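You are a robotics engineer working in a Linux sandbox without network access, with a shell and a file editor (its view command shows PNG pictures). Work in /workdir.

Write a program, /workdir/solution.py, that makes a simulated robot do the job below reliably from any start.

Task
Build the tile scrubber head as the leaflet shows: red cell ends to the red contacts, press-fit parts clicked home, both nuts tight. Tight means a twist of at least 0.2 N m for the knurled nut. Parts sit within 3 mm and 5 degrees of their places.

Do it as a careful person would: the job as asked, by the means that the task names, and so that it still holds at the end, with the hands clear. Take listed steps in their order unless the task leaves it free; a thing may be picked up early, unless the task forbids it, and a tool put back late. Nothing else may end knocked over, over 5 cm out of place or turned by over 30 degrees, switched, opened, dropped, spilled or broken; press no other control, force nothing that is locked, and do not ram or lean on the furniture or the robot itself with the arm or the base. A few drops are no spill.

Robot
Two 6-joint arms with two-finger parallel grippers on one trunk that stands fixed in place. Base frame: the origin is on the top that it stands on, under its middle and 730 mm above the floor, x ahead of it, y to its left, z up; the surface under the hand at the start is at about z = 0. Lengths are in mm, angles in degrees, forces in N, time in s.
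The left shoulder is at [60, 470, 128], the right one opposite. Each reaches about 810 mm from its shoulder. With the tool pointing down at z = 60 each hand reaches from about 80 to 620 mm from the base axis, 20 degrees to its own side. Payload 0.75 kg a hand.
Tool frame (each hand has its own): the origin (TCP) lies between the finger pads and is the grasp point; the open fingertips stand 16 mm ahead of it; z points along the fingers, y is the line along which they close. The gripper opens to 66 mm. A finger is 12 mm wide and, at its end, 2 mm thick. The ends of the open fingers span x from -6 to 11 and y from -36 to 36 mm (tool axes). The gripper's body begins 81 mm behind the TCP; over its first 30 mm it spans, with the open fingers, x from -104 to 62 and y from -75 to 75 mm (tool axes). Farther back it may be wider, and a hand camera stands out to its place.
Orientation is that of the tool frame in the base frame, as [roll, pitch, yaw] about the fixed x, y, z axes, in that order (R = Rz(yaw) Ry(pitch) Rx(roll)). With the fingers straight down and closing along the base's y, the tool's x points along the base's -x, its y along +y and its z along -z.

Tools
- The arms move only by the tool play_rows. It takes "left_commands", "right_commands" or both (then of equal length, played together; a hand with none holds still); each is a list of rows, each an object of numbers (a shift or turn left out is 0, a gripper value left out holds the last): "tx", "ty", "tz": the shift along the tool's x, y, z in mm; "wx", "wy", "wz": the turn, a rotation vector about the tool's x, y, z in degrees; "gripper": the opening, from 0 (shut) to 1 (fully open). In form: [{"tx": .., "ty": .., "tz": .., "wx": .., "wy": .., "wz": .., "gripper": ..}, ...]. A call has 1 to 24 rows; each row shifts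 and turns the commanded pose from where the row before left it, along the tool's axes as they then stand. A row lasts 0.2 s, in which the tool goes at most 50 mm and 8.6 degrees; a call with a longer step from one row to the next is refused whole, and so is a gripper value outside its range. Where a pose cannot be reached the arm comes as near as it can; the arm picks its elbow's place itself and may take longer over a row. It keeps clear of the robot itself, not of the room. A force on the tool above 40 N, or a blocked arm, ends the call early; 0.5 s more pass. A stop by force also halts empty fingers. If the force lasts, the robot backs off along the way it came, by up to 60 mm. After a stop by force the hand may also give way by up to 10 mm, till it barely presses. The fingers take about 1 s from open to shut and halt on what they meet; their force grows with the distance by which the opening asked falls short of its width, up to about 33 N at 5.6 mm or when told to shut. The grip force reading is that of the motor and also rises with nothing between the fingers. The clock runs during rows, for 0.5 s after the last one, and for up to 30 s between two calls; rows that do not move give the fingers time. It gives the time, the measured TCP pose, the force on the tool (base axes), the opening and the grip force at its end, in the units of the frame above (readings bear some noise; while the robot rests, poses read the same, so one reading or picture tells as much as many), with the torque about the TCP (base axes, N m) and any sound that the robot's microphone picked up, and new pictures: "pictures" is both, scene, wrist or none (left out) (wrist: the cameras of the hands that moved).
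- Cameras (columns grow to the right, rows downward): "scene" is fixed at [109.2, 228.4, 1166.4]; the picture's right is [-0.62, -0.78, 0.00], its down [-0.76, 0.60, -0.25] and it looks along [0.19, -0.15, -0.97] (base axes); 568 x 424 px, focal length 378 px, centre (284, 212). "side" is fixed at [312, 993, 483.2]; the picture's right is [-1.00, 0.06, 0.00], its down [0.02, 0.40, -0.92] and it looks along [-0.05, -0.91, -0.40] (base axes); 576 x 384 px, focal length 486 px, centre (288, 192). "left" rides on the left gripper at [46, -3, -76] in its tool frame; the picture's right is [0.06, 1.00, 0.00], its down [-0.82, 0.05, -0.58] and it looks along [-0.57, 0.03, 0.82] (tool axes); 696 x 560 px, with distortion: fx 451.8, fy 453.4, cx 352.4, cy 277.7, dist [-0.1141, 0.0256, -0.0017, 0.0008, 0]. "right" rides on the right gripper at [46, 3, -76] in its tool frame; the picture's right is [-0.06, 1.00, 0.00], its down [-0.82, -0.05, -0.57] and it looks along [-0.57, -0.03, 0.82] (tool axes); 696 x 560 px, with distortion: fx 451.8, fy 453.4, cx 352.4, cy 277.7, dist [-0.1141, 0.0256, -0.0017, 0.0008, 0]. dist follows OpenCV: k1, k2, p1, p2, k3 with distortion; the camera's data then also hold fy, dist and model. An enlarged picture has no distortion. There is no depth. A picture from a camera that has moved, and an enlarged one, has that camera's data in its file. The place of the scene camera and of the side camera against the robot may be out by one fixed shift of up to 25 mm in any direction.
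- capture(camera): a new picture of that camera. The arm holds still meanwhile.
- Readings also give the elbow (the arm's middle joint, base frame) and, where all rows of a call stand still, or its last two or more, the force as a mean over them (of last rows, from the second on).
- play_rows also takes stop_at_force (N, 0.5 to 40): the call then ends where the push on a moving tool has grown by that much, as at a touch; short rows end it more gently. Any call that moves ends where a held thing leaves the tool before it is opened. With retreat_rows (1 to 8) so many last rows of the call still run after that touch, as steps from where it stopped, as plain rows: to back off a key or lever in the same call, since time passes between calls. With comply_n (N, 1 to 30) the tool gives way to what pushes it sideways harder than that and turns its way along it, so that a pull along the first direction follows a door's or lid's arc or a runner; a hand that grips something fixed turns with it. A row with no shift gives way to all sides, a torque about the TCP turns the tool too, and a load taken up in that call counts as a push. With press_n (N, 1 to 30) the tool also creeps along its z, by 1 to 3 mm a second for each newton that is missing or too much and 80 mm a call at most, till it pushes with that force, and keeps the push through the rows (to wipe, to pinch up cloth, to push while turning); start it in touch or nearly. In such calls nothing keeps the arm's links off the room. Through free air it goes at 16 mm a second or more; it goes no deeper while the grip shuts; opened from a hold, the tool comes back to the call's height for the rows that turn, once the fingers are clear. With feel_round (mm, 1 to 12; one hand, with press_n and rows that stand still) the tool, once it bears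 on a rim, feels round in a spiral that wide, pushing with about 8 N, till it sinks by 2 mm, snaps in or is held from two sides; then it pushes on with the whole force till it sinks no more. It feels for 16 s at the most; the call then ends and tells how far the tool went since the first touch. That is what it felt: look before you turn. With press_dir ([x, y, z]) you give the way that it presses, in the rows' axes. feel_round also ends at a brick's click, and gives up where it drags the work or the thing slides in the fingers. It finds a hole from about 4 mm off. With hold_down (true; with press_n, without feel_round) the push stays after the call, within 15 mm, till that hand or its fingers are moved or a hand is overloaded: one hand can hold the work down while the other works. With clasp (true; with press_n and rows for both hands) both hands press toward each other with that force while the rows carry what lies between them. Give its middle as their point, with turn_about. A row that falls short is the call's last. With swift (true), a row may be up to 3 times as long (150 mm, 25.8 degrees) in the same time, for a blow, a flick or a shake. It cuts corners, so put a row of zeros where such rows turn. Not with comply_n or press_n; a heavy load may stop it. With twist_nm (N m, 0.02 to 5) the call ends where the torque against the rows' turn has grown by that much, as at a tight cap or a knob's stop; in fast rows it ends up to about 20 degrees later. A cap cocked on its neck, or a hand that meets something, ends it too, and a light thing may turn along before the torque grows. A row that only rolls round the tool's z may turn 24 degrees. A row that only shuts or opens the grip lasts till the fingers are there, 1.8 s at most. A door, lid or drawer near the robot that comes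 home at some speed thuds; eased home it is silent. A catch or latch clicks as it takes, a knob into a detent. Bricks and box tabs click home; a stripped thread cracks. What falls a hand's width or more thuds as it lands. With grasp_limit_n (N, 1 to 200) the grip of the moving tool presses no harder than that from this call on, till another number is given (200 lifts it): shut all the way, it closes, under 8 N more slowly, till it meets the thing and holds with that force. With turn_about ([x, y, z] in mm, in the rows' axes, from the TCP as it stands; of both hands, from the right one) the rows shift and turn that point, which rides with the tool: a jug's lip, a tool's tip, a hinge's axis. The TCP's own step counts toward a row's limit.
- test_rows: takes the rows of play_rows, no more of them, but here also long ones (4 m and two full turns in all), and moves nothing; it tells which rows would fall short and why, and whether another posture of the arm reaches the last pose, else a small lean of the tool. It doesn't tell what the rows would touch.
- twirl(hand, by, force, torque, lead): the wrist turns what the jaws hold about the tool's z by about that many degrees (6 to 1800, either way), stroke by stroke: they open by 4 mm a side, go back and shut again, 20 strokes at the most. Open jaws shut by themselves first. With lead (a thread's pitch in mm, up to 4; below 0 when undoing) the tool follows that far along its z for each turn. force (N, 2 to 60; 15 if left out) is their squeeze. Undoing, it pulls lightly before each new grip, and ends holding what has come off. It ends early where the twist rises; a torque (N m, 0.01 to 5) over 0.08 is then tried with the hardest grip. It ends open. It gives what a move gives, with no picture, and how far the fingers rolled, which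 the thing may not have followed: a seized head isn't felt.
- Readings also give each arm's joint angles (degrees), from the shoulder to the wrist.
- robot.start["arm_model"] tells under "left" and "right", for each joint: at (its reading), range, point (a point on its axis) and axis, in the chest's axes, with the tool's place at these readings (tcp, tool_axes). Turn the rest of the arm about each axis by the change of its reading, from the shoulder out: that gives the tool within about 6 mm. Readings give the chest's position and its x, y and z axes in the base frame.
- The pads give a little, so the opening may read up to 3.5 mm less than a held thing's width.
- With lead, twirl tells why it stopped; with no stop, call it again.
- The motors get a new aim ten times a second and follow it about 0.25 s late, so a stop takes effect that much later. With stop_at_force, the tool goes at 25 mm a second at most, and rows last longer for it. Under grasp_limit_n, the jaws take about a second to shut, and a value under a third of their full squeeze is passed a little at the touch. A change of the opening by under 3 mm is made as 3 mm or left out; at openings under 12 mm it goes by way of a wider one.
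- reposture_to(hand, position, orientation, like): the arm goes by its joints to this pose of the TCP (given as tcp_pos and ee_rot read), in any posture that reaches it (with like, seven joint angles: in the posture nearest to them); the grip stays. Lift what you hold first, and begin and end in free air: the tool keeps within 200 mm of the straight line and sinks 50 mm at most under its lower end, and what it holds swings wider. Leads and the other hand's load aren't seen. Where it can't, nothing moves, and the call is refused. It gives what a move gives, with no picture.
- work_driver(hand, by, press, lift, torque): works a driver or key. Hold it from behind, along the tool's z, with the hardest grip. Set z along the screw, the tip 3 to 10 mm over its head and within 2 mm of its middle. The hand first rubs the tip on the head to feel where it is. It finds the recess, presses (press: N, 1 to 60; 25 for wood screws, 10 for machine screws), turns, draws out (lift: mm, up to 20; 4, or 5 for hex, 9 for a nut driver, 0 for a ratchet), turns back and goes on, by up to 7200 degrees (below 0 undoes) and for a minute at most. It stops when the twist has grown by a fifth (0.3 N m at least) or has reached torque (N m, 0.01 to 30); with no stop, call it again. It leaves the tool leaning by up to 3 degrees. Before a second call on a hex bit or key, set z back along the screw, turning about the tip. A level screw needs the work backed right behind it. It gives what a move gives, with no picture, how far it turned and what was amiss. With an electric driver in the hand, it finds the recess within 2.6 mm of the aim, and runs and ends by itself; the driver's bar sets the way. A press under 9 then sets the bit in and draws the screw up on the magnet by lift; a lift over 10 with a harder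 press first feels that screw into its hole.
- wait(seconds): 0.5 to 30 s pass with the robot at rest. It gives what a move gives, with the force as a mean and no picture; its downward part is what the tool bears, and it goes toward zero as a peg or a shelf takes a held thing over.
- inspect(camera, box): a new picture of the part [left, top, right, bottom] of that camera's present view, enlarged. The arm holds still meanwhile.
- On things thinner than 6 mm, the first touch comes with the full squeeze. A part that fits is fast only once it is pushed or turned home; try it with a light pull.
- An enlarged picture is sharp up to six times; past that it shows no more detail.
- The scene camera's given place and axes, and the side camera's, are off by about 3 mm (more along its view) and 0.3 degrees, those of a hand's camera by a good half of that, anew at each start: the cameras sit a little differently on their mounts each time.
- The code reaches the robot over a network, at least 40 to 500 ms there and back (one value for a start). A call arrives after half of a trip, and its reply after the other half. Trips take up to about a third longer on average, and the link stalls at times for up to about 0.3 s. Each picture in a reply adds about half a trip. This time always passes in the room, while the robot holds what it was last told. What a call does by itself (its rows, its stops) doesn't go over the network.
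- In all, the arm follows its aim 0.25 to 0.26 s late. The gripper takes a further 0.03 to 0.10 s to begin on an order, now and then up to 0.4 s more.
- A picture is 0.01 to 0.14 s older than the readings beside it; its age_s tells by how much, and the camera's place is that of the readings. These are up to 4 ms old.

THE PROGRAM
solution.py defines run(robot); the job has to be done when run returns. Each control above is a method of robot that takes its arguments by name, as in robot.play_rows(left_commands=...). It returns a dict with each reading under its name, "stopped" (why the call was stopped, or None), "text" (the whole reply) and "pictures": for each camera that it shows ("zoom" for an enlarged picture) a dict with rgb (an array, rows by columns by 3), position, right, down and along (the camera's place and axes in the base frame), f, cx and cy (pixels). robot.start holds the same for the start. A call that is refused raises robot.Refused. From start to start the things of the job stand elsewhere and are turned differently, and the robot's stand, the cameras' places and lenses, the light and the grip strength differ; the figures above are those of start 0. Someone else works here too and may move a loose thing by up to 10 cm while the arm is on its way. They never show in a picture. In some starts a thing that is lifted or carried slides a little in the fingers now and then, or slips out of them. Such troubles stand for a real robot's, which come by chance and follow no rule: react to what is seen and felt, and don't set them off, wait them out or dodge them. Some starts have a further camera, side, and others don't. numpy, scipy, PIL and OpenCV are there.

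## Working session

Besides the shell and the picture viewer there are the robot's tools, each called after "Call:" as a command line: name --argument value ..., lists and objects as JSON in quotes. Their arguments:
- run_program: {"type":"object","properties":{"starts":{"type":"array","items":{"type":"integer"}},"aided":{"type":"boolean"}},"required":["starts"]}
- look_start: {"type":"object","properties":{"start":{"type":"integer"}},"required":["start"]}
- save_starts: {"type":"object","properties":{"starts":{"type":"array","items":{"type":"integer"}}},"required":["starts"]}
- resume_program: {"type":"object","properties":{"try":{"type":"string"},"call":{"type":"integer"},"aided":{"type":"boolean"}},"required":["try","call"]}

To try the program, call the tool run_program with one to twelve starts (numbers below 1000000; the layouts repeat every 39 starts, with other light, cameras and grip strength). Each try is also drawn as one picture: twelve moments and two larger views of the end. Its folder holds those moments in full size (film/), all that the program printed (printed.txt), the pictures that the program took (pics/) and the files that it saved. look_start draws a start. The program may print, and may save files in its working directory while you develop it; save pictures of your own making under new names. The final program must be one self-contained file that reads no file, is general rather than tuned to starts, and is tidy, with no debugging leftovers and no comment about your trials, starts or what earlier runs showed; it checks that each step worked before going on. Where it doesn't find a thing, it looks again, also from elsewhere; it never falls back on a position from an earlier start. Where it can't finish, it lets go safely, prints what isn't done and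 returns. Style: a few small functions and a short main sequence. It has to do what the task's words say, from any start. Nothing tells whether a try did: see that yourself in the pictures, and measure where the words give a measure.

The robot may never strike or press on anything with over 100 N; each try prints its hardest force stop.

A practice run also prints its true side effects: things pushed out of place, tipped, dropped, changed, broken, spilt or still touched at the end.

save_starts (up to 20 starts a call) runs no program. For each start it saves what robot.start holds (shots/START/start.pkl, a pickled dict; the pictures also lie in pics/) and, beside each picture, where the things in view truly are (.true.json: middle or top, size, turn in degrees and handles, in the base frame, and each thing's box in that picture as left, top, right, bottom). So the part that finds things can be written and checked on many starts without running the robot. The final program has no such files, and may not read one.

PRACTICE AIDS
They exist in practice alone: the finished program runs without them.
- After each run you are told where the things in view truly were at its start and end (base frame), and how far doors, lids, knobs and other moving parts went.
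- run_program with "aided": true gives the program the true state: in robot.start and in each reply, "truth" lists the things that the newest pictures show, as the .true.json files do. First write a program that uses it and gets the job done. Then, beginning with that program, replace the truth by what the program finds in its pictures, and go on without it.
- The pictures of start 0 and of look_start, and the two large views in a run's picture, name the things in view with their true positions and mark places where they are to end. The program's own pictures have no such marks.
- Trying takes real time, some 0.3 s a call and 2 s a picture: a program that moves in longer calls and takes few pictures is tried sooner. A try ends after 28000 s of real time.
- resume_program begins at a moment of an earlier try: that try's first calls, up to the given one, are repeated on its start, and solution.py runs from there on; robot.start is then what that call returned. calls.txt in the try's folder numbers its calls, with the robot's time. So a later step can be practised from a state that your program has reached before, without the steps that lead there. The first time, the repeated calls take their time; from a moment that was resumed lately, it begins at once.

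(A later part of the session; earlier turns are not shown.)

```bash
cd /workdir; grep -c UNSEEN runs/016_start*/trace.txt | sed 's/runs.016_start//; s/.trace.txt//' | tr '\n' ' '; echo; awk '$1>=60 && $1<=100' runs/016_start8/trace.txt | sed 's/  */ /g' | cut -c1-170 | head -24; echo; awk '$1>=115 && $1<=131' runs/016_start3/trace.txt | grep -v register | sed 's/  */ /g' | cut -c1-130 | tail -32
```

```text
1:0 10:0 13:0 14:0 15:0 16:0 17:0 18:5 3:2 5:0 7:0 8:0 
 60 161.1 HEARD snap
 60 161.1 dip 1.0 push 27 went [-0.1 0.1 -1.1] F [ 4.8 3.3 23.3]
 61 164.1 let go 40 w39.8
 61 164.1 PART 2 motor cpu 31
 64 178.7 sight motor True T m1.31 s0.54 tilt 90 [148.6 348.3 13.8] moved [ 0.4 -1.5 -0.2] turned 0 arm [ 0.3 0.3 0.7 0.1 -0. 0. ]
 64 178.7 grip left w28 tooltilt 45 q [ -3. 26. 103. 66. 47. -112.]
 65 184.0 sight motor True m1.49 s0.58 tilt 90 [148.4 347.8 14.1] moved [-0.2 -0.5 0.3] turned -0 arm [-0.1 -0.1 -0.3 -0.1 0. -0. ]
 66 185.3 fingers 38 -> 38.0 tip [156.1 339.2 29.7]
 68 188.7 stroke from [2.3 0.3 3.3] to [-0. -0.5 1.1] [ 0.2 -0.2 -0.2]
 69 190.0 fingers 0 -> 26.4 tip [151.9 337.8 10.2]
 70 192.3 let go None w26.4
 70 192.3 hold s0.58 e71 slid [-0.1 0. -0.2 0.3 -0.2 0.3] at [155.5 328.1 31.7] ax [-26.4 50.9] F [ 1.2 0.6 -9.4] w26.4
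 70 192.3 flipped e30 
 70 192.3 place STAGE tilt 0 tooltilt 45 q [ 87. 43. 76. -27. 95. -44.]
 70 192.3 SETBACK in set_down there is no clear way for the arm
 71 195.6 let go None w26.4
 71 195.6 PART 2 motor cpu 37
 71 195.6 place STAGE tilt 0 tooltilt 45 q [ 87. 43. 76. -27. 95. -44.]
 71 195.6 SETBACK in set_down there is no clear way for the arm
 72 199.4 let go None w26.4
 73 201.5 hold s0.58 e68 slid [-0. -0.1 -0.1 0.1 -0.1 0.1] at [158.6 328.2 24. ] ax [-26.4 50.8] F [1.5 0.9 3.9] w26.4
 75 206.5 let go 40 w40.4
 88 212.2 survey origin [403.5 -1.2 17. ] missing [] inside [] scene moved [ 0.5 0.5 0. -0. -0. 0.2]
 88 212.2 PART 2 motor cpu 55

 119 313.0 lined up h 0.7
 120 315.6 dip 8.7 push 2 went [-1.8 1.3 -5.7] F [-6.9 9.2 2.4]
 120 315.6 hold s0.51 e36 slid [ 0.2 -0.1 -0. 0.1 0.3 0. ] at [24.5 19.8 22.2] ax [ 0.7 -1.4] F [-6.9 9.2 2.4] w26.6
 120 315.6 off [-2.1 1.2 -5.1]
 121 319.6 wiggle
 121 319.6 hold s0.50 e35 slid [-0. -0. -0.1 0. -0. 0. ] at [27. 18.9 21.6] ax [-0.1 0.1] F [-8.9 14.7 0.9] w26.6
 121 319.6 off [ 0.1 0.9 -5.6]
 122 322.1 hold s0.50 e33 slid [ 0.1 -0. -0.1 0.1 0.1 0. ] at [27. 18.6 21.4] ax [-0.7 0.2] F [ 3. -8.1 19.3] w26.6
 122 322.1 off [-0.2 0.7 14.2]
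 123 326.1 wiggle
 123 326.1 hold s0.50 e33 slid [ 0.1 -0. 0.1 0. 0.4 0. ] at [26.9 18.6 21.3] ax [-1.1 0.4] F [-10. 16.1 10.9] w26.6
 123 326.1 off [-0.4 0.8 14.1]
 124 328.6 hold s0.49 e32 slid [ 0. -0. 0. 0.1 0.1 0. ] at [26.9 18.6 21.3] ax [-0.9 0.4] F [-4.3 3.9 13.8] w26.6
 124 328.6 off [-0.3 0.8 14.1]
 125 332.9 wiggle
 125 332.9 hold s0.48 e29 slid [ 0.1 -0. 0.2 0. 0.7 0. ] at [26.6 18.6 20.8] ax [-1.5 0.6] F [-11.3 14.3 9.8] w26.6
 125 332.9 off [-0.8 0.8 13.6]
 126 335.4 hold s0.49 e30 slid [ 0.4 0. -0.1 0. 0.6 0. ] at [26.8 18.5 21.2] ax [-1.3 0.7] F [-13.4 16.4 9.6] w26.6
 126 335.4 off [-0.6 0.8 14. ]
 127 339.6 wiggle
 127 339.6 hold s0.43 e23 slid [-0.1 0.1 0.6 0.1 1.5 0. ] at [25.5 18.1 19.6] ax [-2.1 0.7] F [-10.1 13.4 13.3] w26.7
 127 339.6 off [-2.3 0.4 12.3]
 127 339.6 SETBACK in slide_home the part does not go down its seat
 128 342.3 let go None w26.7
 128 342.3 PART 2 motor cpu 67
 128 342.3 place SEAT tooltilt 12 q [ 53. 42. 58. -7. 71. -141.]
 129 345.9 hold s0.40 e19 slid [-0.5 -0.1 0.3 0.1 -0.5 0. ] at [26. 18.5 38.9] ax [-0.1 0.7] F [-7.6 8.7 -0.3] w26.7
 129 345.9 off [-0.9 0.8 11.7]
 130 348.2 stroke from [-1.3 1.1 6.6] to [-0.5 1.1 -0.5] [ 0. -0.1 0.1]
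 130 348.2 hold s0.45 e39 slid [10. -0. -1.8 0.4 16.6 0.4] at [36.1 16.4 35.9] ax [-16.3 4.1] F [-5.5 8. 1.5] w26.7
 130 348.2 SETBACK in measure the part has swung in the fingers
 131 351.0 let go None w26.7
```

```bash
cd /workdir && wc -c src/*.py && cat src/f_arm.py
```

```text
  4296 src/a_geom.py
  7017 src/b_shape.py
 12432 src/c_view.py
 10276 src/d_parts.py
 10850 src/e_find.py
 19700 src/f_arm.py
  7701 src/g_plan.py
 18724 src/h_bench.py
 18844 src/i_work.py
  2361 src/z_main.py
112201 total
# ---------------------------------------------------------------- the arms

OPEN, TIP, PAD = 66.0, 15.6, 3.3  # widest opening; the fingertips' place along the tool's z, and their middle along its x
FULL_GRIP = 200
PARK = np.array([99.0, -17, 106, 0, 91, -90])
LOWEST, HIGHEST = np.array([[-60, -45, 25, -100, 25, -155], [140, 66, 150, 100, 122, 155]])
LAGS = np.array([[-0.2, -2.5, -0.75, -0.2, -0.27, -0.22], [0.2, -0.25, 0.05, 0.2, 0.27, 0.22]])  # aim less joint, falling and rising
TRUST = np.array([0.25, 0.5, 0.15, 0.25, 0.25, 0.25])  # share of a joint's miss that is put down to its lag
STROKE = np.array([0.25, 0.7, 1.0, 0.5, 0.5, 0.5])  # degrees of travel after which it trails evenly
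SPRING = np.array([6.0, 5.4, 5.0, 1.5, 1.0, 0.5])  # N m for each degree
LASTING = np.array([1, 1, 1, 3, 3, 3, 15, 15, 4.0])  # spread of the errors in the joints' zeros and the stand's place
PASSING = np.array([0.1, 0.15, 0.15, 0.25, 0.25, 0.25])  # spread of the joint errors that change with the posture
JOLT = np.r_[0.4, np.zeros(5), 3, 3, np.zeros(7)]  # how much of either is added when the work may have been pushed aside
FINGER_SECTIONS = np.array([(TIP, -1.7, 8.5, 1.2), (-42, -13, 21, 21), (-45, -20, 27, 23), (-52, -24, 29, 24), (-76, -20, 20, 24)])


class Setback(Exception):
    """A step went wrong in a way that a fresh try may mend."""


def finger_shape(side):
    shape, sections = Shape(), [box((x0, x1), (0, side * thick), [z]) for z, x0, x1, thick in FINGER_SECTIONS]
    return shape.solid(sections[0] + sections[1]).solid(sum(sections[1:], []))


def fingertips(width):
    """The outline of both fingertips as the hand's camera sees it."""
    shape = Shape(1.0).solid(box((0, 1), (0, 1), (-101, -100)))
    for side in (-1, 1):
        near, far = (8.54, side * width / 2, TIP), (-1.66, side * width / 2, TIP)
        shape.line(near, far, weight=2).line(far, (-7.7, far[1], -20)).line(near, (16.33, near[1] + side * 13.2, -20))
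    return shape


def lattice(spacing, *spans):
    """Points on the surface of a box."""
    points = np.array(box(*(np.linspace(low, high, math.ceil((high - low) / spacing) + 1) for low, high in spans)))
    return points[(np.isclose(points, points.min(axis=0)) | np.isclose(points, points.max(axis=0))).any(axis=1)]


def finger_points():
    """Points round both shut fingers."""
    rims = []
    for z in (TIP, 12, 8, 4, 0, -5, -10, -16, -22, -28, -35, -45, -52, -64):
        x0, x1, thick = (np.interp(-z, -FINGER_SECTIONS[:, 0], column) for column in FINGER_SECTIONS.T[1:])
        rim = lattice(5 if z > -25 else 9, (x0, x1), (0.01, thick))
        rims += [np.c_[rim * (1, side), np.full(len(rim), z)] for side in (-1, 1)]
    return np.vstack(rims).astype(np.float32)


FINGERS, FINGER_POINTS = [finger_shape(-1), finger_shape(1)], finger_points()
BODY_POINTS = np.vstack([lattice(14, (-33, 33), (-76, 76), (-102, -74)), lattice(14, (38, 62), (-22, 22), (-96, -73)),
                         lattice(21, (-120, -60), (-37, 37), (-138, -93)),
                         *(circle(38, z, (0, 0), 10) for z in range(-240, -110, 25))]).astype(np.float32)


def headroom(terrain, tools, points, opening=0.0):
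    """The least height over the terrain of points that ride with the tool; the opening spreads them along its y."""
    tools = tools.astype(np.float32)
    spread = np.sign(points[:, 1]) * np.asarray(opening, np.float32)[..., None] / 2
    return terrain.clearance(points @ tools[..., :3, :3].swapaxes(-1, -2) + tools[..., None, :3, 3]
                             + spread[..., None] * tools[..., None, :3, 1])


def burden(joints):
    """How the arm's reach scales each joint's lag."""
    reach = math.sin(math.radians(joints[1] + 11)) + math.sin(math.radians(joints[1] + joints[2]))
    return np.array([1, 0.25 + 0.42 * reach, 1, 1, 1, 1])


def aloft(joints, swing, lift):
    """These joint angles, with the arm swung away from the trunk and lifted by up to so many degrees."""
    return joints - np.r_[np.clip(joints[0] - 60, 0, swing), np.clip(joints[1] - PARK[1], 0, lift), np.zeros(4)]


def row_between(start, end):
    local = inv(start) @ end
    return dict(zip(("tx", "ty", "tz", "wx", "wy", "wz"), np.r_[local[:3, 3], turn_of(local)].round(5).tolist()))


def eased(count):
    return (1 - np.cos(np.linspace(0, math.pi, count + 1)[1:, None])) / 2


class Arm:
    """One arm: where its tool truly is, as pictures have shown, and how to aim its soft joints."""

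    def __init__(self, robot, hand, sounds):
        self.robot, self.hand, self.side, self.sounds = robot, hand, SIDE[hand], sounds
        self.origin = np.zeros(3)
        self.errors, self.spread = np.zeros(15), np.diag(np.r_[LASTING, PASSING] ** 2)
        self.joints = inverse(hand, self.read_pose(robot.start))
        self.aim, self.lags = self.joints, LAGS.copy()
        self.load = self.hold = self.source = None
        self.astray = True
        self.take(robot.start)
        self.mount = self.true_mount(robot.start["pictures"][hand])

    def read_pose(self, reply):
        return frame(reply[f"{self.hand}_tcp_pos"], Rotation.from_euler("xyz", reply[f"{self.hand}_ee_rot"], degrees=True).as_matrix())

    def take(self, reply):
        joints = inverse(self.hand, self.read_pose(reply))
        kept = np.r_[np.ones(9), np.full(6, 0.9 * math.exp(-norm(joints - self.joints) / 20))]
        self.errors = self.errors * kept
        self.spread = self.spread * np.outer(kept, kept) + np.diag((1 - kept ** 2) * np.r_[LASTING, PASSING] ** 2)
        self.reply, self.joints, self.width = reply, joints, reply[f"{self.hand}_gripper_width"]
        self.sounds.extend(re.findall("snap|pop", str(reply.get("heard"))))

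    @property
    def clicked(self):
        """Whether something has clicked home, and not come out again, since the sounds were last cleared."""
        return self.sounds[-1:] == ["snap"]

    @property
    def twist(self):
        """The torque (N m) with which the tool is turning a thing about its z."""
        return -self.tool()[:3, 2] @ self.reply[f"{self.hand}_moment"]

    def true_mount(self, picture):
        """The camera's pose in the tool's frame, set right by the fingertips in its picture."""
        view, tips = View(picture, inv(self.read_pose(self.reply)) @ camera_pose(picture)), fingertips(self.width)
        starts = [frame(view.pose[:3, :3] @ [*shift / view.scale_at(UP * TIP), depth])
                  for _, shift in best_shifts(view, tips, np.eye(4), 30, 2, 4) for depth in (-3, 0, 3)]
        fit = max((refine(view, tips, start, np.eye(4), firmness(1.7, 0.15), (8, 6, 4, 3, 2)) for start in starts), key=lambda f: f.score)
        return inv(fit.pose) @ view.pose if fit.score > 0.5 else view.pose

    # -- where the tool is

    def tool(self, joints=None):
        """The tool's true pose in the world at these joint readings, or at the present ones."""
        joints = (self.joints if joints is None else joints) + self.errors[:6] + self.errors[9:]
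        return shifted(forward(self.hand, joints)[0], self.errors[6:9] - self.origin)

    def solve(self, poses):
        """The joint readings at which the tool truly has these poses."""
        return inverse(self.hand, frame(self.origin - self.errors[6:9]) @ poses) - self.errors[:6] - self.errors[9:]

    def levers(self, point):
        """How each of the errors moves a point that rides with the tool."""
        joints = jacobian(self.hand, self.joints + self.errors[:6], point + self.origin - self.errors[6:9])
        return np.hstack([joints, np.eye(6, 3), joints])

    def doubt(self, pose):
        """Covariance of where a thing that truly has this pose appears to the hand's camera."""
        levers = self.levers(pose[:3, 3])
        return levers @ self.spread @ levers.T

    def learn(self, fit, pose, spread):
        """Takes in a fit of a thing whose pose is known to within spread; gives the thing's likeliest pose."""
        levers, total = self.levers(pose[:3, 3]), self.doubt(pose) + spread
        pose = nudged(pose, spread @ np.linalg.solve(total, gap(pose, fit.pose)))
        gain, seen = self.spread @ levers.T @ np.linalg.inv(self.doubt(pose)), inv(self.tool()) @ fit.pose
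        for _ in range(3):
            self.errors = self.errors + gain @ gap(self.tool() @ seen, pose)
        shrink = np.linalg.solve(fit.information @ total + np.eye(6), fit.information)
        self.spread = self.spread - self.spread @ levers.T @ shrink @ levers @ self.spread
        return pose

    def fingers(self):
        """The fingers, as screens for a view."""
        return [(shape, self.tool() @ frame((0, side * self.width / 2, 0)), 1.2) for shape, side in zip(FINGERS, (-1, 1))]

    # -- moving

    def play(self, aims, opening=None, at=0, look=False, **options):
        """Sends the aim through these joint angles, setting the opening at one of them; with look, it ends in a picture."""
        rows, pose = [], forward(self.hand, self.aim)[0]
        for number, aim in enumerate([*aims, *aims[-1:] * look]):
            start, step = pose, gap(pose, forward(self.hand, aim)[0])
            count = int(max(norm(step[:3]) / 49, norm(step[3:]) / 8.4)) + 1
            for index in range(count):
                last, pose = pose, nudged(start, step * (index + 1) / count)
                rows.append(row_between(last, pose))
            if opening is not None and number == at:
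                rows[-count]["gripper"] = float(np.clip(opening / OPEN, 0, 1))
        for first in range(0, len(rows), 24):
            self.send(rows[first:first + 24], look and first + 24 >= len(rows), **options)
        self.aim = aims[-1]

    def send(self, rows, look, **options):
        """Plays rows. After a stop the aim is known only roughly, and the arm counts as astray."""
        self.take(self.robot.play_rows(**{f"{self.hand}_commands": rows}, pictures="wrist" if look else "none", **options))
        stop = self.reply["stopped"] or ""
        if stop:
            self.aim, self.astray = self.joints, True
        if self.load and (self.width < 2.5 or "left the tool" in stop):
            self.load, stop = None, "the part slipped out of the fingers"
        if stop:
            raise Setback(stop)

    def reposture(self, joints):
        """Goes to these joint angles through free air, and so sets the aim afresh."""
        pose = forward(self.hand, joints)[0]
        self.take(self.robot.reposture_to(hand=self.hand, position=pose[:3, 3].tolist(), like=np.insert(joints, 2, 0).tolist(),
                                          orientation=Rotation.from_matrix(pose[:3, :3]).as_euler("xyz", degrees=True).tolist()))
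        self.aim, self.astray = joints, False

    def lag(self, joints, way):
        """How far the aim has to lead joints that turn these ways (1, -1, or 0 at rest) against friction and weight."""
        return (self.lags[0] * (1 - way) + self.lags[1] * (1 + way)) / 2 * burden(joints)

    def lead(self, path, lead, push=0.0):
        """The aims that draw the joints along a path, from the lead that they have, with a downward push (N); and the last ways."""
        aims, last, way = [], self.joints, np.zeros(6)
        bearing = -math.degrees(1e-3) * self.levers(apply(self.tool(), (0, 0, TIP)))[2, :6] / SPRING
        for joints in path:
            way = np.where(np.abs(joints - last) > 0.01, np.sign(joints - last), way)
            wanted = self.lag(joints, way) + push * bearing
            if np.abs(wanted - lead).max() > 0.9:
                aims.append(last + lead + 0.8 * (wanted - lead))
            aims.append(joints + wanted)
            last, lead = joints, wanted
        return aims, way

    def follow(self, path, opening=None, push=0.0, free=True, look=False):
        """Leads the joints along a path; in free air, where they end tells of their lags."""
        aims, way = self.lead(path, self.aim - self.joints, push)
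        self.play(aims, opening, look=look)
        if free and not self.astray:
            miss = np.array([way < 0, way > 0]) * TRUST * np.clip(path[-1] - self.joints, -1, 1) / burden(self.joints)
            self.lags = LAGS + np.clip(0.96 * (self.lags - LAGS) + miss, -0.7, 0.7)

    def line(self, goal, stride):
        """The joint path of a straight move of the tool, with at most stride millimetres a row."""
        start = self.tool()
        step = gap(start, goal)
        shares = eased(max(2, math.ceil(1.5 * max(norm(step[:3]) / stride, norm(step[3:]) / 7))))
        return self.solve(np.array([nudged(start, step * share) for share in shares]))

    def stroke(self, goal, point=(0, 0, TIP), lean=1.3, look=False):
        """Brings a point of the tool down on its place in a nearby pose. The elbow moves in jerks: it stays if the tool may lean so far."""
        end, weights = self.solve(goal), np.array([20, 20, 20, 1, 1, 1])[:, None]
        levers = jacobian(self.hand, end + self.errors[:6], apply(goal, point) + self.origin - self.errors[6:9])
        others = np.linalg.lstsq(np.delete(weights * levers, 2, axis=1), -(weights * levers)[:, 2], rcond=None)[0]
        sparing = np.insert(others, 2, 1) * (self.joints - end)[2]
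        if norm(levers[3:] @ sparing) < lean:
            end = end + sparing
        change = end - self.joints
        stroke = np.sign(change) * STROKE * (np.abs(change) > 0.12 * STROKE)
        stroke[1] = STROKE[1]
        end = np.where(stroke == 0, self.joints, end)
        way_there = np.linspace(self.joints, end - stroke, math.ceil(np.abs(change).max() / 2) + 1)[1:]
        self.follow([*way_there, end - 0.6 * stroke, end - 0.2 * stroke, end], look=look)

    def settle(self, goal, within, look=False):
        """Makes up to three strokes, till the fingertips are that near (along x, y, z) to where a nearby pose has them."""
        for _ in range(3):
            if norm(apply(goal - self.tool(), (0, 0, TIP)) / within) > 1:
                self.stroke(goal, look=look)

    def raised(self, joints, height):
        """These joint angles, with the tool that much higher by a turn of the shoulder alone."""
        return joints + np.eye(6)[1] * height / jacobian(self.hand, joints, forward(self.hand, joints)[0][:3, 3])[2, 1]

    def rising(self, joints, height):
        """The joint path of a lift: straight up, or by the shoulder alone where the arm would stretch too far."""
        heights = height * eased(max(2, math.ceil(height / 6)))
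        path = self.solve(np.array([shifted(self.tool(joints), rise * UP) for rise in heights]))
        return path if path[-1, 2] > 32 else self.raised(joints, heights)

    def dip(self, depth, push, look=True):
        """Lowers the tool by the shoulder alone, with a push (N) on top."""
        self.follow(np.linspace(self.joints, self.raised(self.joints, -depth), math.ceil(abs(depth) / 2) + 2)[1:], push=push, free=False, look=look)

    def press(self):
        """Pushes down, harder and harder, till something clicks. A stop by force only ends that push."""
        load = self.load
        for push in itertools.takewhile(lambda _: not self.clicked, (9, 15, 21, 27, 33, 39, 45, 22, 33, 40, 47, 24, 70)):
            try:
                self.dip(1, push, look=False)
            except Setback:
                if self.load is not load:
                    raise

    def let_go(self, opening, rise):
        """Takes all push off the joints, opens the fingers that far, lifts the hand and looks."""
        rest = self.lag(self.joints, 0)
        lift, _ = self.lead(self.rising(self.joints, rise), rest)
        self.load = None if opening is not None else self.load
        self.play([(self.aim + self.joints + rest) / 2, self.joints + rest, self.joints + rest, *lift], opening, at=2, look=True, grasp_limit_n=FULL_GRIP)

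    def set_fingers(self, opening):
        self.play([self.aim], opening)

    def roll(self, angle, opening=None, look=False, **options):
        """Takes the push off all joints but the last, sets the fingers and rolls the tool about its z."""
        count, rest = math.ceil(abs(angle) / 24), np.r_[(self.joints + self.lag(self.joints, 0))[:5], self.aim[5]]
        rows = [row_between(forward(self.hand, self.aim)[0], forward(self.hand, rest)[0])]
        rows += [] if opening is None else [{"gripper": opening / OPEN}]
        self.aim = rest + np.eye(6)[5] * self.side * angle
        self.send(rows + [{"wz": angle / count} for _ in range(count)] + [{"wz": 0.0}] * look, look, **options)

    def picture(self):
        """The hand's picture from the last move, or else a new one."""
        if self.hand not in (self.reply.get("pictures") or {}):
            self.send([{"tz": 0.0}], True)
        return self.reply["pictures"][self.hand]

    def margin(self, terrain, tools, opening):
        """The least height over the terrain of the hand and its load, at each of these tool poses."""
        heights = [headroom(terrain, tools, FINGER_POINTS, opening), headroom(terrain, tools, BODY_POINTS)]
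        if self.load:
            heights.append(headroom(terrain, tools, apply(self.hold, self.load.kind.skin).astype(np.float32)))
        return np.min(heights, axis=0)

    def way_up(self, terrain, joints, opening):
        """Joint path from a pose straight up till the hand and its load are in the clear."""
        rise = min(6 - float(self.margin(terrain, self.tool(joints), opening)), 120)
        return [joints, *self.rising(joints, rise)] if rise > 0 else [joints]

    def travel(self, terrain, goal, opening=None, look=True):
        """Goes up, over and down to these joint angles, well clear of the terrain."""
        width = max(self.width, opening or 0)
        up, down = self.way_up(terrain, self.joints, self.width), self.way_up(terrain, goal, width)[::-1]
        options = []
        for swing, lift in itertools.product((0, 8, 18, 32), (0, 3, 6, 10, 15, 21, 28, 36)):
            corners = [up[-1], aloft(up[-1], swing, lift), aloft(down[0], swing, lift), down[0]]
            path = self.paced(corners, 0.3)
            tools = np.array([self.tool(joints) for joints in path])
            room = np.minimum(self.margin(terrain, tools, width), self.margin(BLANKET, tools, width)).clip(-80)
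            wanted = [room[end] + 0.3 * norm(tools[:, :3, 3] - tools[end, :3, 3]) + 0.3 * norm(path - path[end]) for end in (0, -1)]
            options.append(((np.minimum(np.minimum(*wanted), 22) - room).max(), corners))
            if options[-1][0] < 1.5:
                break
        shortfall, over = min(options, key=lambda option: option[0])
        if shortfall > 20:
            raise Setback("there is no clear way for the arm")
        rise, fall = (list(self.paced(leg, 0.3)) if len(leg) > 1 else [] for leg in (up, down))
        if rise and opening is not None:
            self.follow(rise, free=False)
        self.follow([*rise * (opening is None), *self.paced(over, 0.97), *fall, goal], opening, look=look)

    def paced(self, corners, pace):
        """The rows of a joint path, at that share of the top speed, with an eased start and end."""
        dense = np.vstack([corners[0], *(np.linspace(a, b, int(norm(b - a) / 6) + 2)[1:] for a, b in zip(corners, corners[1:]))])
        tools = [forward(self.hand, joints)[0] for joints in dense]
        steps = np.array([gap(a, b) for a, b in zip(tools, tools[1:])])
        rows = np.r_[0, np.cumsum(np.maximum(norm(steps[:, :3]) / 45, norm(steps[:, 3:]) / 8.2) / pace + 1e-6)]
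        speeds = np.minimum(np.arange(1, math.ceil(rows[-1]) + 3) / 2.5, 1)
        times = np.cumsum(np.minimum(speeds, speeds[::-1]))
        return np.column_stack([np.interp(times * rows[-1] / times[-1], rows, column) for column in dense.T])


BLANKET = Terrain([])
BLANKET.heights[:] = 40.0
```

```bash
cd /workdir && cat src/i_work.py src/z_main.py | head -c 29500
```

```text
# ---------------------------------------------------------------- taking a part

def turned_spread(rotation, shift, angle):
    """Covariance for standard deviations that are given along turned axes."""
    axes = np.kron(np.eye(2), rotation[:3, :3])
    return axes @ variance(shift, angle) @ axes.T


def standing_off(arm, tool, ground):
    """A pose from which the hand's camera overlooks the place of a grip."""
    tools = np.array([shifted(tool, up * UP - back * tool[:3, 2]) for up, back in ((25, 45), (50, 15), (10, 45), (42, 0), (30, 0))])
    costs = posture_costs(arm, tools).clip(0, 50) + np.arange(len(tools)) + 60 * (headroom(ground.roomy, tools, BODY_POINTS) < 6)
    return tools[costs.argmin()]


def approach(bench, part, route):
    """Brings a hand over a loose part and measures it; gives the arm, the grip's pose and its width."""
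    cost, arm, tool, width = route.pick(part.pose)
    for loyalty in (3, 100):
        planned = np.isfinite(cost)
        if planned:
            bench.use(arm)
            ground = bench.grounds()[arm]
            arm.travel(ground.roomy, arm.solve(standing_off(arm, tool, ground)), OPEN)
        else:
            arm = bench.overlook(part.middle, 190)
        if not bench.sight(arm, part, thorough=True):
            bench.phantoms.append(part)
            bench.loose.remove(part)
            raise Setback("the part is not where it was seen")
        cost, arm, tool, width = route.pick(part.pose, (arm, tool), loyalty)
        if planned and arm is bench.busy and np.isfinite(cost):
            return arm, tool, width
    raise Setback("no hand can take the part where it lies")


def housing_moved(bench, arm):
    """Whether the hand's picture fails to show the housing in its nest."""
    tool, known = arm.tool(), (arm.errors, arm.spread)
    moved = not bench.register(arm, bench.hand_view(arm)) or norm(gap(tool, arm.tool())[:3]) > 5
    arm.errors, arm.spread = known
    return moved


def lift(bench, arm):
    """Lifts the part in the hand. It is left where it was if it does not come, or if it is a press fit and brings the housing along."""
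    kind, low = arm.load.kind, arm.tool()
    wedged = any(norm(apply(low @ arm.hold - seat.pose, kind.middle)) < 11 for seat in bench.seats if seat.clicks and seat.kind is kind)
    try:
        arm.let_go(None, 24)
    finally:
        rise = (arm.tool() - low)[2, 3]
        if arm.load and (rise < 7 or wedged and housing_moved(bench, arm)):
            arm.dip(max(rise, 0), 0)
            arm.let_go(arm.width + 7, 25)
            raise Setback("the part is stuck")


def pick(bench, part, route):
    """Takes a loose part; gives the arm that holds it."""
    arm, tool, width = approach(bench, part, route)
    before = part.pose
    rise = np.clip(apply(before, part.kind.corners)[:, 2].max() + 3 - apply(tool, (PAD, 0, TIP))[2], 9, 24)
    arm.travel(bench.grounds()[arm].roomy, arm.solve(shifted(tool, rise * UP)), min(width + 22, OPEN))
    if not bench.sight(arm, part, thorough=False):
        raise Setback("the part has moved")
    tool = matched(part.kind, part.pose, before) @ inv(before) @ tool
    arm.set_fingers(width + 10)
    arm.settle(shifted(tool, rise * UP), (3.5, 3, 20))
    arm.follow(arm.line(tool, 8))
    arm.settle(tool, (2.2, 2.2, 1.7))
    arm.set_fingers(0)
    if not width - 4.5 < arm.width < width + 7:
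        raise Setback("the fingers missed the part")
    hold = inv(arm.tool()) @ part.pose
    arm.load, arm.source, arm.hold = part, arm.tool(), shifted(hold, (0, (inv(tool) @ part.pose)[1, 3] - hold[1, 3], 0))
    bench.loose.remove(part)
    lift(bench, arm)
    check_way_round(arm, bench.hand_view(arm))
    return arm


def clearer(fit, other):
    """Whether a fit is clearly more like the picture than another."""
    return fit.evidence > 1.2 * max(other.evidence, 0) + 4


def check_hold(arm, view, doubt, screens=()):
    """Measures how the part sits in the fingers; doubt is about how far (mm) it may have slid. It swings most readily about the pinch."""
    kind, tool = arm.load.kind, arm.tool()
    view.screens = arm.fingers() + list(screens)
    pose, pinch = tool @ arm.hold, tool @ frame((PAD, 0, TIP - 6))
    swung = np.array([pinch @ frame(rotation=ry(angle)) @ inv(pinch) @ pose for angle in sorted(range(-48, 49, 6), key=abs)])
    swing = gap(pose, swung[1]) / 2
    spread = turned_spread(tool, (1, 0.4, 1), (1, 1.5, 1.5)) + np.outer(swing, swing)
    starts = [shifted(pose, aside * view.pose[:3, 1]) for aside in (0, -1.1, 1.1, -2.2, 2.2) if abs(aside) < 1.6 * doubt]
    fit = max((polish(view, kind, start, np.linalg.inv(spread * doubt ** 2)) for start in starts),
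              key=lambda fit: fit.evidence - 0.5 * norm(gap(pose, fit.pose)[:3]))
    if fit.score < 0.5 or kind.radius < 40:
        wider = search(view, kind, view.likeness(kind.colours), swung, 8.0, np.linalg.inv(turned_spread(tool, (3, 1, 3), (2, 6, 4))), 5)
        wider.evidence -= 6 * abs(apply(wider.pose - pose, kind.middle) @ tool[:3, 1])
        fit = wider if clearer(wider, fit) else fit
    if fit.score > 0.3:
        arm.hold = inv(tool) @ matched(kind, fit.pose, pose)
    return fit


def check_way_round(arm, view):
    """Measures the hold on a part just taken, and turns it end for end if that is clearly more like the picture."""
    kind, fit = arm.load.kind, check_hold(arm, view, 1.5)
    if len(kind.rests) > 1:
        other = polish(view, kind, kind.flipped(arm.tool() @ arm.hold, arm.width), firmness(1, 2))
        if clearer(other, fit):
            arm.hold = inv(arm.tool()) @ other.pose


def set_down(bench, arm, placing):
    """Lays the part in the hand down at this pose."""
    part = arm.load
    arm.travel(bench.grounds()[arm].roomy, arm.solve(shifted(placing, 12 * UP) @ inv(arm.hold)))
    check_hold(arm, bench.hand_view(arm), 0.7)
    arm.follow(arm.line(shifted(placing, -2 * UP) @ inv(arm.hold), 3), push=3, free=False)
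    part.pose = placing
    bench.loose.append(part)
    arm.let_go(arm.width + 14, 20)


def put_back(bench, arm):
    """Lays the part in the hand down where it was taken, however it has slid since."""
    placing, corners = arm.source @ arm.hold, arm.load.kind.corners
    overhang = apply(arm.load.pose, corners)[:, 2].min() - apply(placing, corners)[:, 2].min()
    set_down(bench, arm, shifted(placing, max(overhang, 0) * UP))


def free_spot(bench, part):
    """A place for the part on the table before the board, with room round it and not too near the trunk."""
    size, others = part.kind.radius, [other for other in bench.loose if other is not part]
    spots = np.array(box([min(-212, -170 - size)], range(-240, 241, 30), [TABLE]))
    crowd = sum(norm(spots - other.middle) < other.kind.radius + max(size, 90) for other in others)
    astray = np.abs(np.abs(spots[:, 1] + bench.origin[1]) - max(60, 1.45 * size))
    return spots[np.argmin(100 * crowd + astray + norm(spots - part.middle) / 10)]


# ---------------------------------------------------------------- seating a part

def measure(bench, arm, placing):
    """How far the part in the hand is from a placing in the assembly, from fresh pictures. The plate blinds the hand's camera."""
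    view, kind = bench.hand_view(arm), arm.load.kind
    if kind is not PLATE:
        bench.register(arm, view)
    check_hold(arm, view, 0.7, [(bench.assembly(), np.eye(4), -0.3)])
    if kind is PLATE:
        bench.watch(arm)
    pose = arm.tool() @ arm.hold
    if norm(gap(pose, matched(kind, placing, pose))[3:]) > 11:
        raise Setback("the part has swung in the fingers")
    return apply(pose - placing, kind.middle)


def line_up(bench, arm, seat, mouth):
    """Holds the part so that a dip of the arm brings it into the mouth of its seat; gives its height over the mouth."""
    kind, foot = seat.kind, frame(seat.kind.middle * (seat.kind is CELL))
    arm.travel(bench.grounds()[arm].roomy, arm.raised(arm.solve(mouth @ inv(arm.hold)), 12))
    for attempt in range(8):
        height = measure(bench, arm, mouth)[2]
        landing = arm.tool(arm.raised(arm.joints, -height)) @ arm.hold
        miss = gap(landing @ foot, matched(kind, mouth, landing) @ foot)
        askew = math.radians(0.45 * kind.radius * abs(miss[5]) + min(0.4 * kind.radius, 14) * norm(miss[3:5]))
        if norm(miss[:2]) + askew < seat.play + 0.15 * attempt and -1.5 < height < 14:
            return height
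        hover = arm.tool(arm.raised(arm.solve(mouth @ inv(arm.hold)), 5))
        arm.stroke(hover, (arm.hold @ foot)[:3, 3], min(1.3, 40 / kind.radius), look=True)
    raise Setback("the part does not come to rest over its seat")


def wiggle(arm, placing, radius, push):
    """Leads the part round a small circle about a nearby placing while the arm pushes down."""
    goal = placing @ inv(arm.hold)
    circuit = [shifted(goal, radius * np.array([math.cos(angle), math.sin(angle), 0])) for angle in np.arange(9) * math.pi / 3]
    arm.follow(arm.solve(np.array([*circuit, goal])), push=push, free=False, look=True)


def entered(arm, seat, miss):
    """Whether a part that is this far from the mouth of its seat has found its way in. A press fit stops soon after."""
    if seat.clicks and seat.kind is not MOTOR:
        return arm.clicked or miss[2] < -1.5 or norm(miss[:2]) < seat.play
    return miss[2] < -3 and (norm(miss[:2]) < 1.3 or miss[2] < max(2 - seat.depth, -7.5))


def enter(bench, arm, seat, placing):
    """Brings the part in the hand into the mouth of its seat; gives how far it is from the seat."""
    mouth, way = shifted(placing, seat.depth * UP), min(seat.depth, 8)
    for radius in (1.2, 1.8, 2.4):
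        arm.dip(line_up(bench, arm, seat, mouth) + way, 2)
        miss = measure(bench, arm, mouth)
        if not entered(arm, seat, miss):
            wiggle(arm, shifted(mouth, -way * UP), radius, 2)
            miss = measure(bench, arm, mouth)
        if entered(arm, seat, miss):
            return miss + seat.depth * UP
        arm.let_go(None, 12)
    raise Setback("the part does not go into its seat")


def slide_home(bench, arm, seat, placing, miss):
    """Slides the part down its seat as far as a light push takes it. Of a cell, the higher end counts."""
    lying, enough = seat.kind is CELL, seat.slack - 1
    height_of = lambda miss: miss[2] + lying * seat.kind.radius * abs((arm.tool() @ arm.hold)[2, 2])
    height = height_of(miss)
    for _ in range(math.ceil(height / 10) + 1):
        if height > enough and not arm.clicked:
            goal = shifted(placing, max(height - 12, -1) * UP)
            arm.follow(arm.line(goal @ inv(arm.hold), 4), push=4, free=False, look=True)
            last, height = height, height_of(measure(bench, arm, placing))
            if height > max(last - 2, enough) and not arm.clicked:
                wiggle(arm, goal, 1.2, 6)
                height = height_of(measure(bench, arm, placing))
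    if height > seat.slack:
        raise Setback("the part does not go down its seat")


def seen_at(bench, arm, seat, heights):
    """The part that the hand's picture shows at about one of these heights over its seat; None if it shows what the part would hide."""
    view, kind, rest, place = bench.hand_view(arm), seat.kind, bench.assembly(seat.part), np.eye(4)
    poses, shown = [shifted(seat.pose, height * UP) for height in heights], []
    view.screens += [(kind.rough, pose, 2.0) for pose in (poses[0], poses[-1])]
    bench.register(arm, view, seat.part)
    view.screens = [*arm.fingers(), (rest, place, -0.3)]
    across, stiffness = unit(np.cross(UP, seat.pose[:3, 3] - view.pose[:3, 3])), firmness((0.6, 0.6, 1.5), (2, 2, 1))
    reaches = np.maximum(view.scale_at(seat.pose[:3, 3]) * np.array([1.5, 1]), 2.5)
    starts = [shifted(pose, aside * across) for pose in poses for aside in (-1.4, 0, 1.4)]
    fits = sorted((refine(view, kind.rough, start, start, stiffness, reaches) for start in starts), key=lambda fit: -fit.evidence)
    fit = max((polish(view, kind, fit.pose, stiffness) for fit in fits[:3]), key=lambda fit: fit.evidence)
    for screens in ([], [(kind.rough, fit.pose, 0)]):
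        view.screens = arm.fingers() + screens
        shown.append(max(refine(view, rest, place, place, firmness(0.3, 0.1), (2,)).evidence, 0))
    return Part(kind, matched(kind, fit.pose, seat.pose)) if fit.score > 0.35 and fit.evidence > shown[0] - shown[1] else None


def confirm(bench, arm, seat):
    """Looks whether a part sits in the seat, as deep as a light push takes it; one that is stuck on the way counts as loose."""
    part = seen_at(bench, arm, seat, np.arange(-THREAD * (seat.kind is NUT), seat.depth + 2, 2))
    if part:
        miss = gap(seat.pose, part.pose)
        bench.loose = [other for other in bench.loose if norm(other.middle - part.middle) > 12]
        if miss[2] < seat.slack and norm(miss[3:]) < 4.5:
            seat.part = part if seat.clicks or seat.kind is NUT else Part(seat.kind, seat.pose)
        else:
            bench.loose.append(part)


def insert(bench, arm, seat, placing):
    """Brings the part in the hand to its seat, presses it if the fingers have room to, lets go and checks that it stays there."""
    part, seat.tried = arm.load, True
    bench.sounds.clear()
    try:
        slide_home(bench, arm, seat, placing, enter(bench, arm, seat, placing))
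        if seat.clicks and seat.kind is not MOTOR:
            arm.press()
    except Setback:
        if not arm.clicked:
            raise
    if arm.clicked:
        part.pose, seat.part = seat.pose, part
    else:
        part.pose = arm.tool() @ arm.hold
        bench.loose.append(part)
    arm.let_go(arm.width + 7, 25)
    if not seat.part:
        confirm(bench, arm, seat)
    if not seat.part:
        raise Setback("the part did not stay in its seat")


def bring(bench, seat):
    """Takes a part of the seat's kind, sets it down and takes it anew till it is held the right way, and seats it."""
    arm = bench.busy if bench.busy and bench.busy.load else None
    if not arm:
        bench.find(seat.kind)
    part = arm.load if arm else min((part for part in bench.loose if part.kind is seat.kind), key=lambda part: norm(part.middle - seat.pose[:3, 3]))
    route, seat.tried = Route(seat, bench.grounds(part), free_spot(bench, part)), seat.tried or part.in_housing
    for _ in range(5):
        arm = arm if arm and arm.load else pick(bench, part, route)
        placing, final = route.place(arm)
        if final:
            return insert(bench, arm, seat, placing)
        set_down(bench, arm, placing)
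    raise Setback("the part could not be turned the right way up")


def upright(arm, tip, bend):
    """The most upright pose with the fingertips at this point in which the elbow is bent by at least so many degrees."""
    leaning = lambda tilt: frame(tip, heading_to(arm, tip) @ ry(180 - tilt)) @ frame(-TIP * UP)
    return leaning(np.interp(bend, arm.solve(np.array([*map(leaning, range(40))]))[:, 2], range(40)))


def tamp(bench, seat):
    """Pushes a press fit home with the fingertips; on the motor they straddle the shaft. After two failures it is to be fitted anew."""
    shaft = 11 * (seat.kind is MOTOR)
    top = np.r_[seat.part.middle[:2], apply(seat.part.pose, seat.kind.corners)[:, 2].max() - shaft]
    arm = max(bench.arms, key=lambda arm: tilt_of(upright(arm, top, 50)) + 8 * (arm is bench.busy))
    over = shifted(upright(arm, top, 50) @ frame((-6, 0, 0)), 7 * UP)
    bench.use(arm)
    arm.travel(bench.grounds()[arm].roomy, arm.raised(arm.solve(over), 12), shaft)
    bench.register(arm, bench.hand_view(arm))
    arm.settle(over, (1.8, 1.8, 4))
    arm.dip(apply(arm.tool() - over, TIP * UP)[2] + 9, 2, look=False)
    arm.press()
    arm.let_go(None, 24)
    if not arm.clicked:
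        bench.loose.append(seat.part)
        seat.part, seat.tried, seat.tamps = None, seat.tamps % 2 == 0, seat.tamps + 1
        raise Setback("the part does not click home")
    seat.part.pose = seat.pose


# ---------------------------------------------------------------- screwing a nut down

TURN, PITCH = 300, 1.0  # degrees of one stroke; millimetres for each full turn


def nut_height(seat):
    """How high the nut was over the plate when last seen."""
    return (seat.part.pose - seat.pose)[2, 3] + THREAD


def sight_nut(bench, arm, seat):
    """Measures the nut anew. It can go missing only till it has caught the thread."""
    part = seen_at(bench, arm, seat, np.arange(-1, nut_height(seat) + 2.5, 1.5) - THREAD)
    if part:
        seat.part.pose = frame(part.pose[:3, 3])
    elif nut_height(seat) > THREAD - 2.5:
        seat.part = None
        raise Setback("the nut is not on its stud")


def astride(arm, seat):
    """The pose from which the fingers round the nut begin a stroke."""
    tip = apply(seat.part.pose, (5.3 - 0.4 * nut_height(seat)) * UP)
    return upright(arm, tip, 35) @ frame(rotation=rz(-TURN / 2)) @ frame((-1.5, 0, 0))


def wring(arm):
    """Turns the nut in short steps with the full grip, till it resists; gives the angle and the greatest twist (N m)."""
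    arm.roll(0, 0, grasp_limit_n=FULL_GRIP)
    twists, turned = [0.0], 0
    while arm.width > 22 and turned < TURN - 10 and max(twists) < 0.38 and np.sum(np.greater(twists, 0.2)) < 5:
        step = 20 if twists[-1] < 0.15 else 7
        arm.roll(step)
        twists, turned = [*twists, arm.twist], turned + step
    return turned, max(twists)


def tighten(bench, arm, seat):
    """Runs the nut down in quick, light strokes, and then wrings it till it resists a fresh grip at once."""
    to_go = min(nut_height(seat), THREAD)
    for _ in range(20):
        start = astride(arm, seat)
        arm.settle(start, (2.8, 2.8, 8))
        height = apply(arm.tool() - start, TIP * UP)[2]
        if abs(height) > 2:
            arm.dip(height, 0, look=False)
        if to_go > 1.7:
            arm.roll(TURN, 0, grasp_limit_n=12)
        turned, twist = (TURN, 0) if to_go > 1.7 else wring(arm)
        if arm.width < 22:
            raise Setback("the fingers slipped off the nut")
        if twist > 0.3 and turned < 65:
            return
        arm.roll(-turned, 35, look=True)
        sight_nut(bench, arm, seat)
        to_go = min(to_go - PITCH * turned / 360, nut_height(seat))
    raise Setback("the nut does not get tight")


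def screw_down(bench, seat):
    """Screws the nut tight and looks whether it is down on the plate."""
    arm = max(bench.arms, key=lambda arm: tilt_of(astride(arm, seat)) + 2 * (arm is bench.busy))
    bench.use(arm)
    arm.travel(bench.grounds()[arm].roomy, arm.raised(arm.solve(astride(arm, seat)), 15), 35)
    sight_nut(bench, arm, seat)
    tighten(bench, arm, seat)
    arm.let_go(35, 25)
    sight_nut(bench, arm, seat)
    if nut_height(seat) > 1.5:
        raise Setback("the nut is stuck above the plate")
    seat.part.pose = shifted(seat.pose, -THREAD * UP)
# ---------------------------------------------------------------- the job

def fit_part(bench, seat):
    """Does one step of the leaflet."""
    inside = bench.missing([seat.kind]) or any(part.kind is seat.kind and part.in_housing for part in bench.loose)
    if not seat.tried:
        bench.sounds.clear()
    elif inside and not seat.part and not (bench.busy and bench.busy.load):
        confirm(bench, bench.overlook(seat.pose[:3, 3] + seat.depth * UP, 190), seat)
    if not seat.part:
        bring(bench, seat)
    if seat.clicks and not bench.arms[0].clicked:
        tamp(bench, seat)
    if seat.kind is NUT:
        screw_down(bench, seat)


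def recover(bench, keep):
    """After a setback, lifts the busy hand clear. Unless it is to keep a part that it holds, it lets go and the bench is looked over anew."""
    for arm in bench.arms:
        arm.spread = arm.spread + np.diag(JOLT ** 2)
    arm = bench.busy
    if arm:
        bench.last_setback = arm.tool()[:3, 3] * (1, 1, 0)
        if arm.load:
            lift(bench, arm)
        else:
            arm.let_go(arm.width + 8, 45)
        bench.use(arm)
        if arm.load and keep:
            return
        if arm.load:
            put_back(bench, arm)
    bench.survey()


def withdraw(bench):
    """Parks both arms, with nothing in their hands."""
    if bench.busy and bench.busy.load:
        recover(bench, keep=False)
    bench.use(None)


def persist(bench, step, *details, tries=6):
    """Does a step, and after a setback tries it again; False if it never works."""
    for attempt in range(tries):
        try:
            if attempt:
                recover(bench, keep=attempt % 2)
            step(bench, *details)
            return True
        except (Setback, bench.robot.Refused, ValueError, IndexError, cv2.error) as trouble:
            print(f"Setback: {trouble}")
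    return False


def run(robot):
    bench = Bench(robot)
    ready = persist(bench, Bench.survey) and all(persist(bench, Bench.calibrate, arm) for arm in bench.arms)
    undone = list(itertools.dropwhile(lambda seat: ready and persist(bench, fit_part, seat), bench.seats))
    persist(bench, withdraw)
    if undone or not ready:
        print("Not done:", ", ".join(seat.kind.name for seat in undone) or "the whole job")
    else:
        print("All parts are fitted and both nuts are tight.")
```

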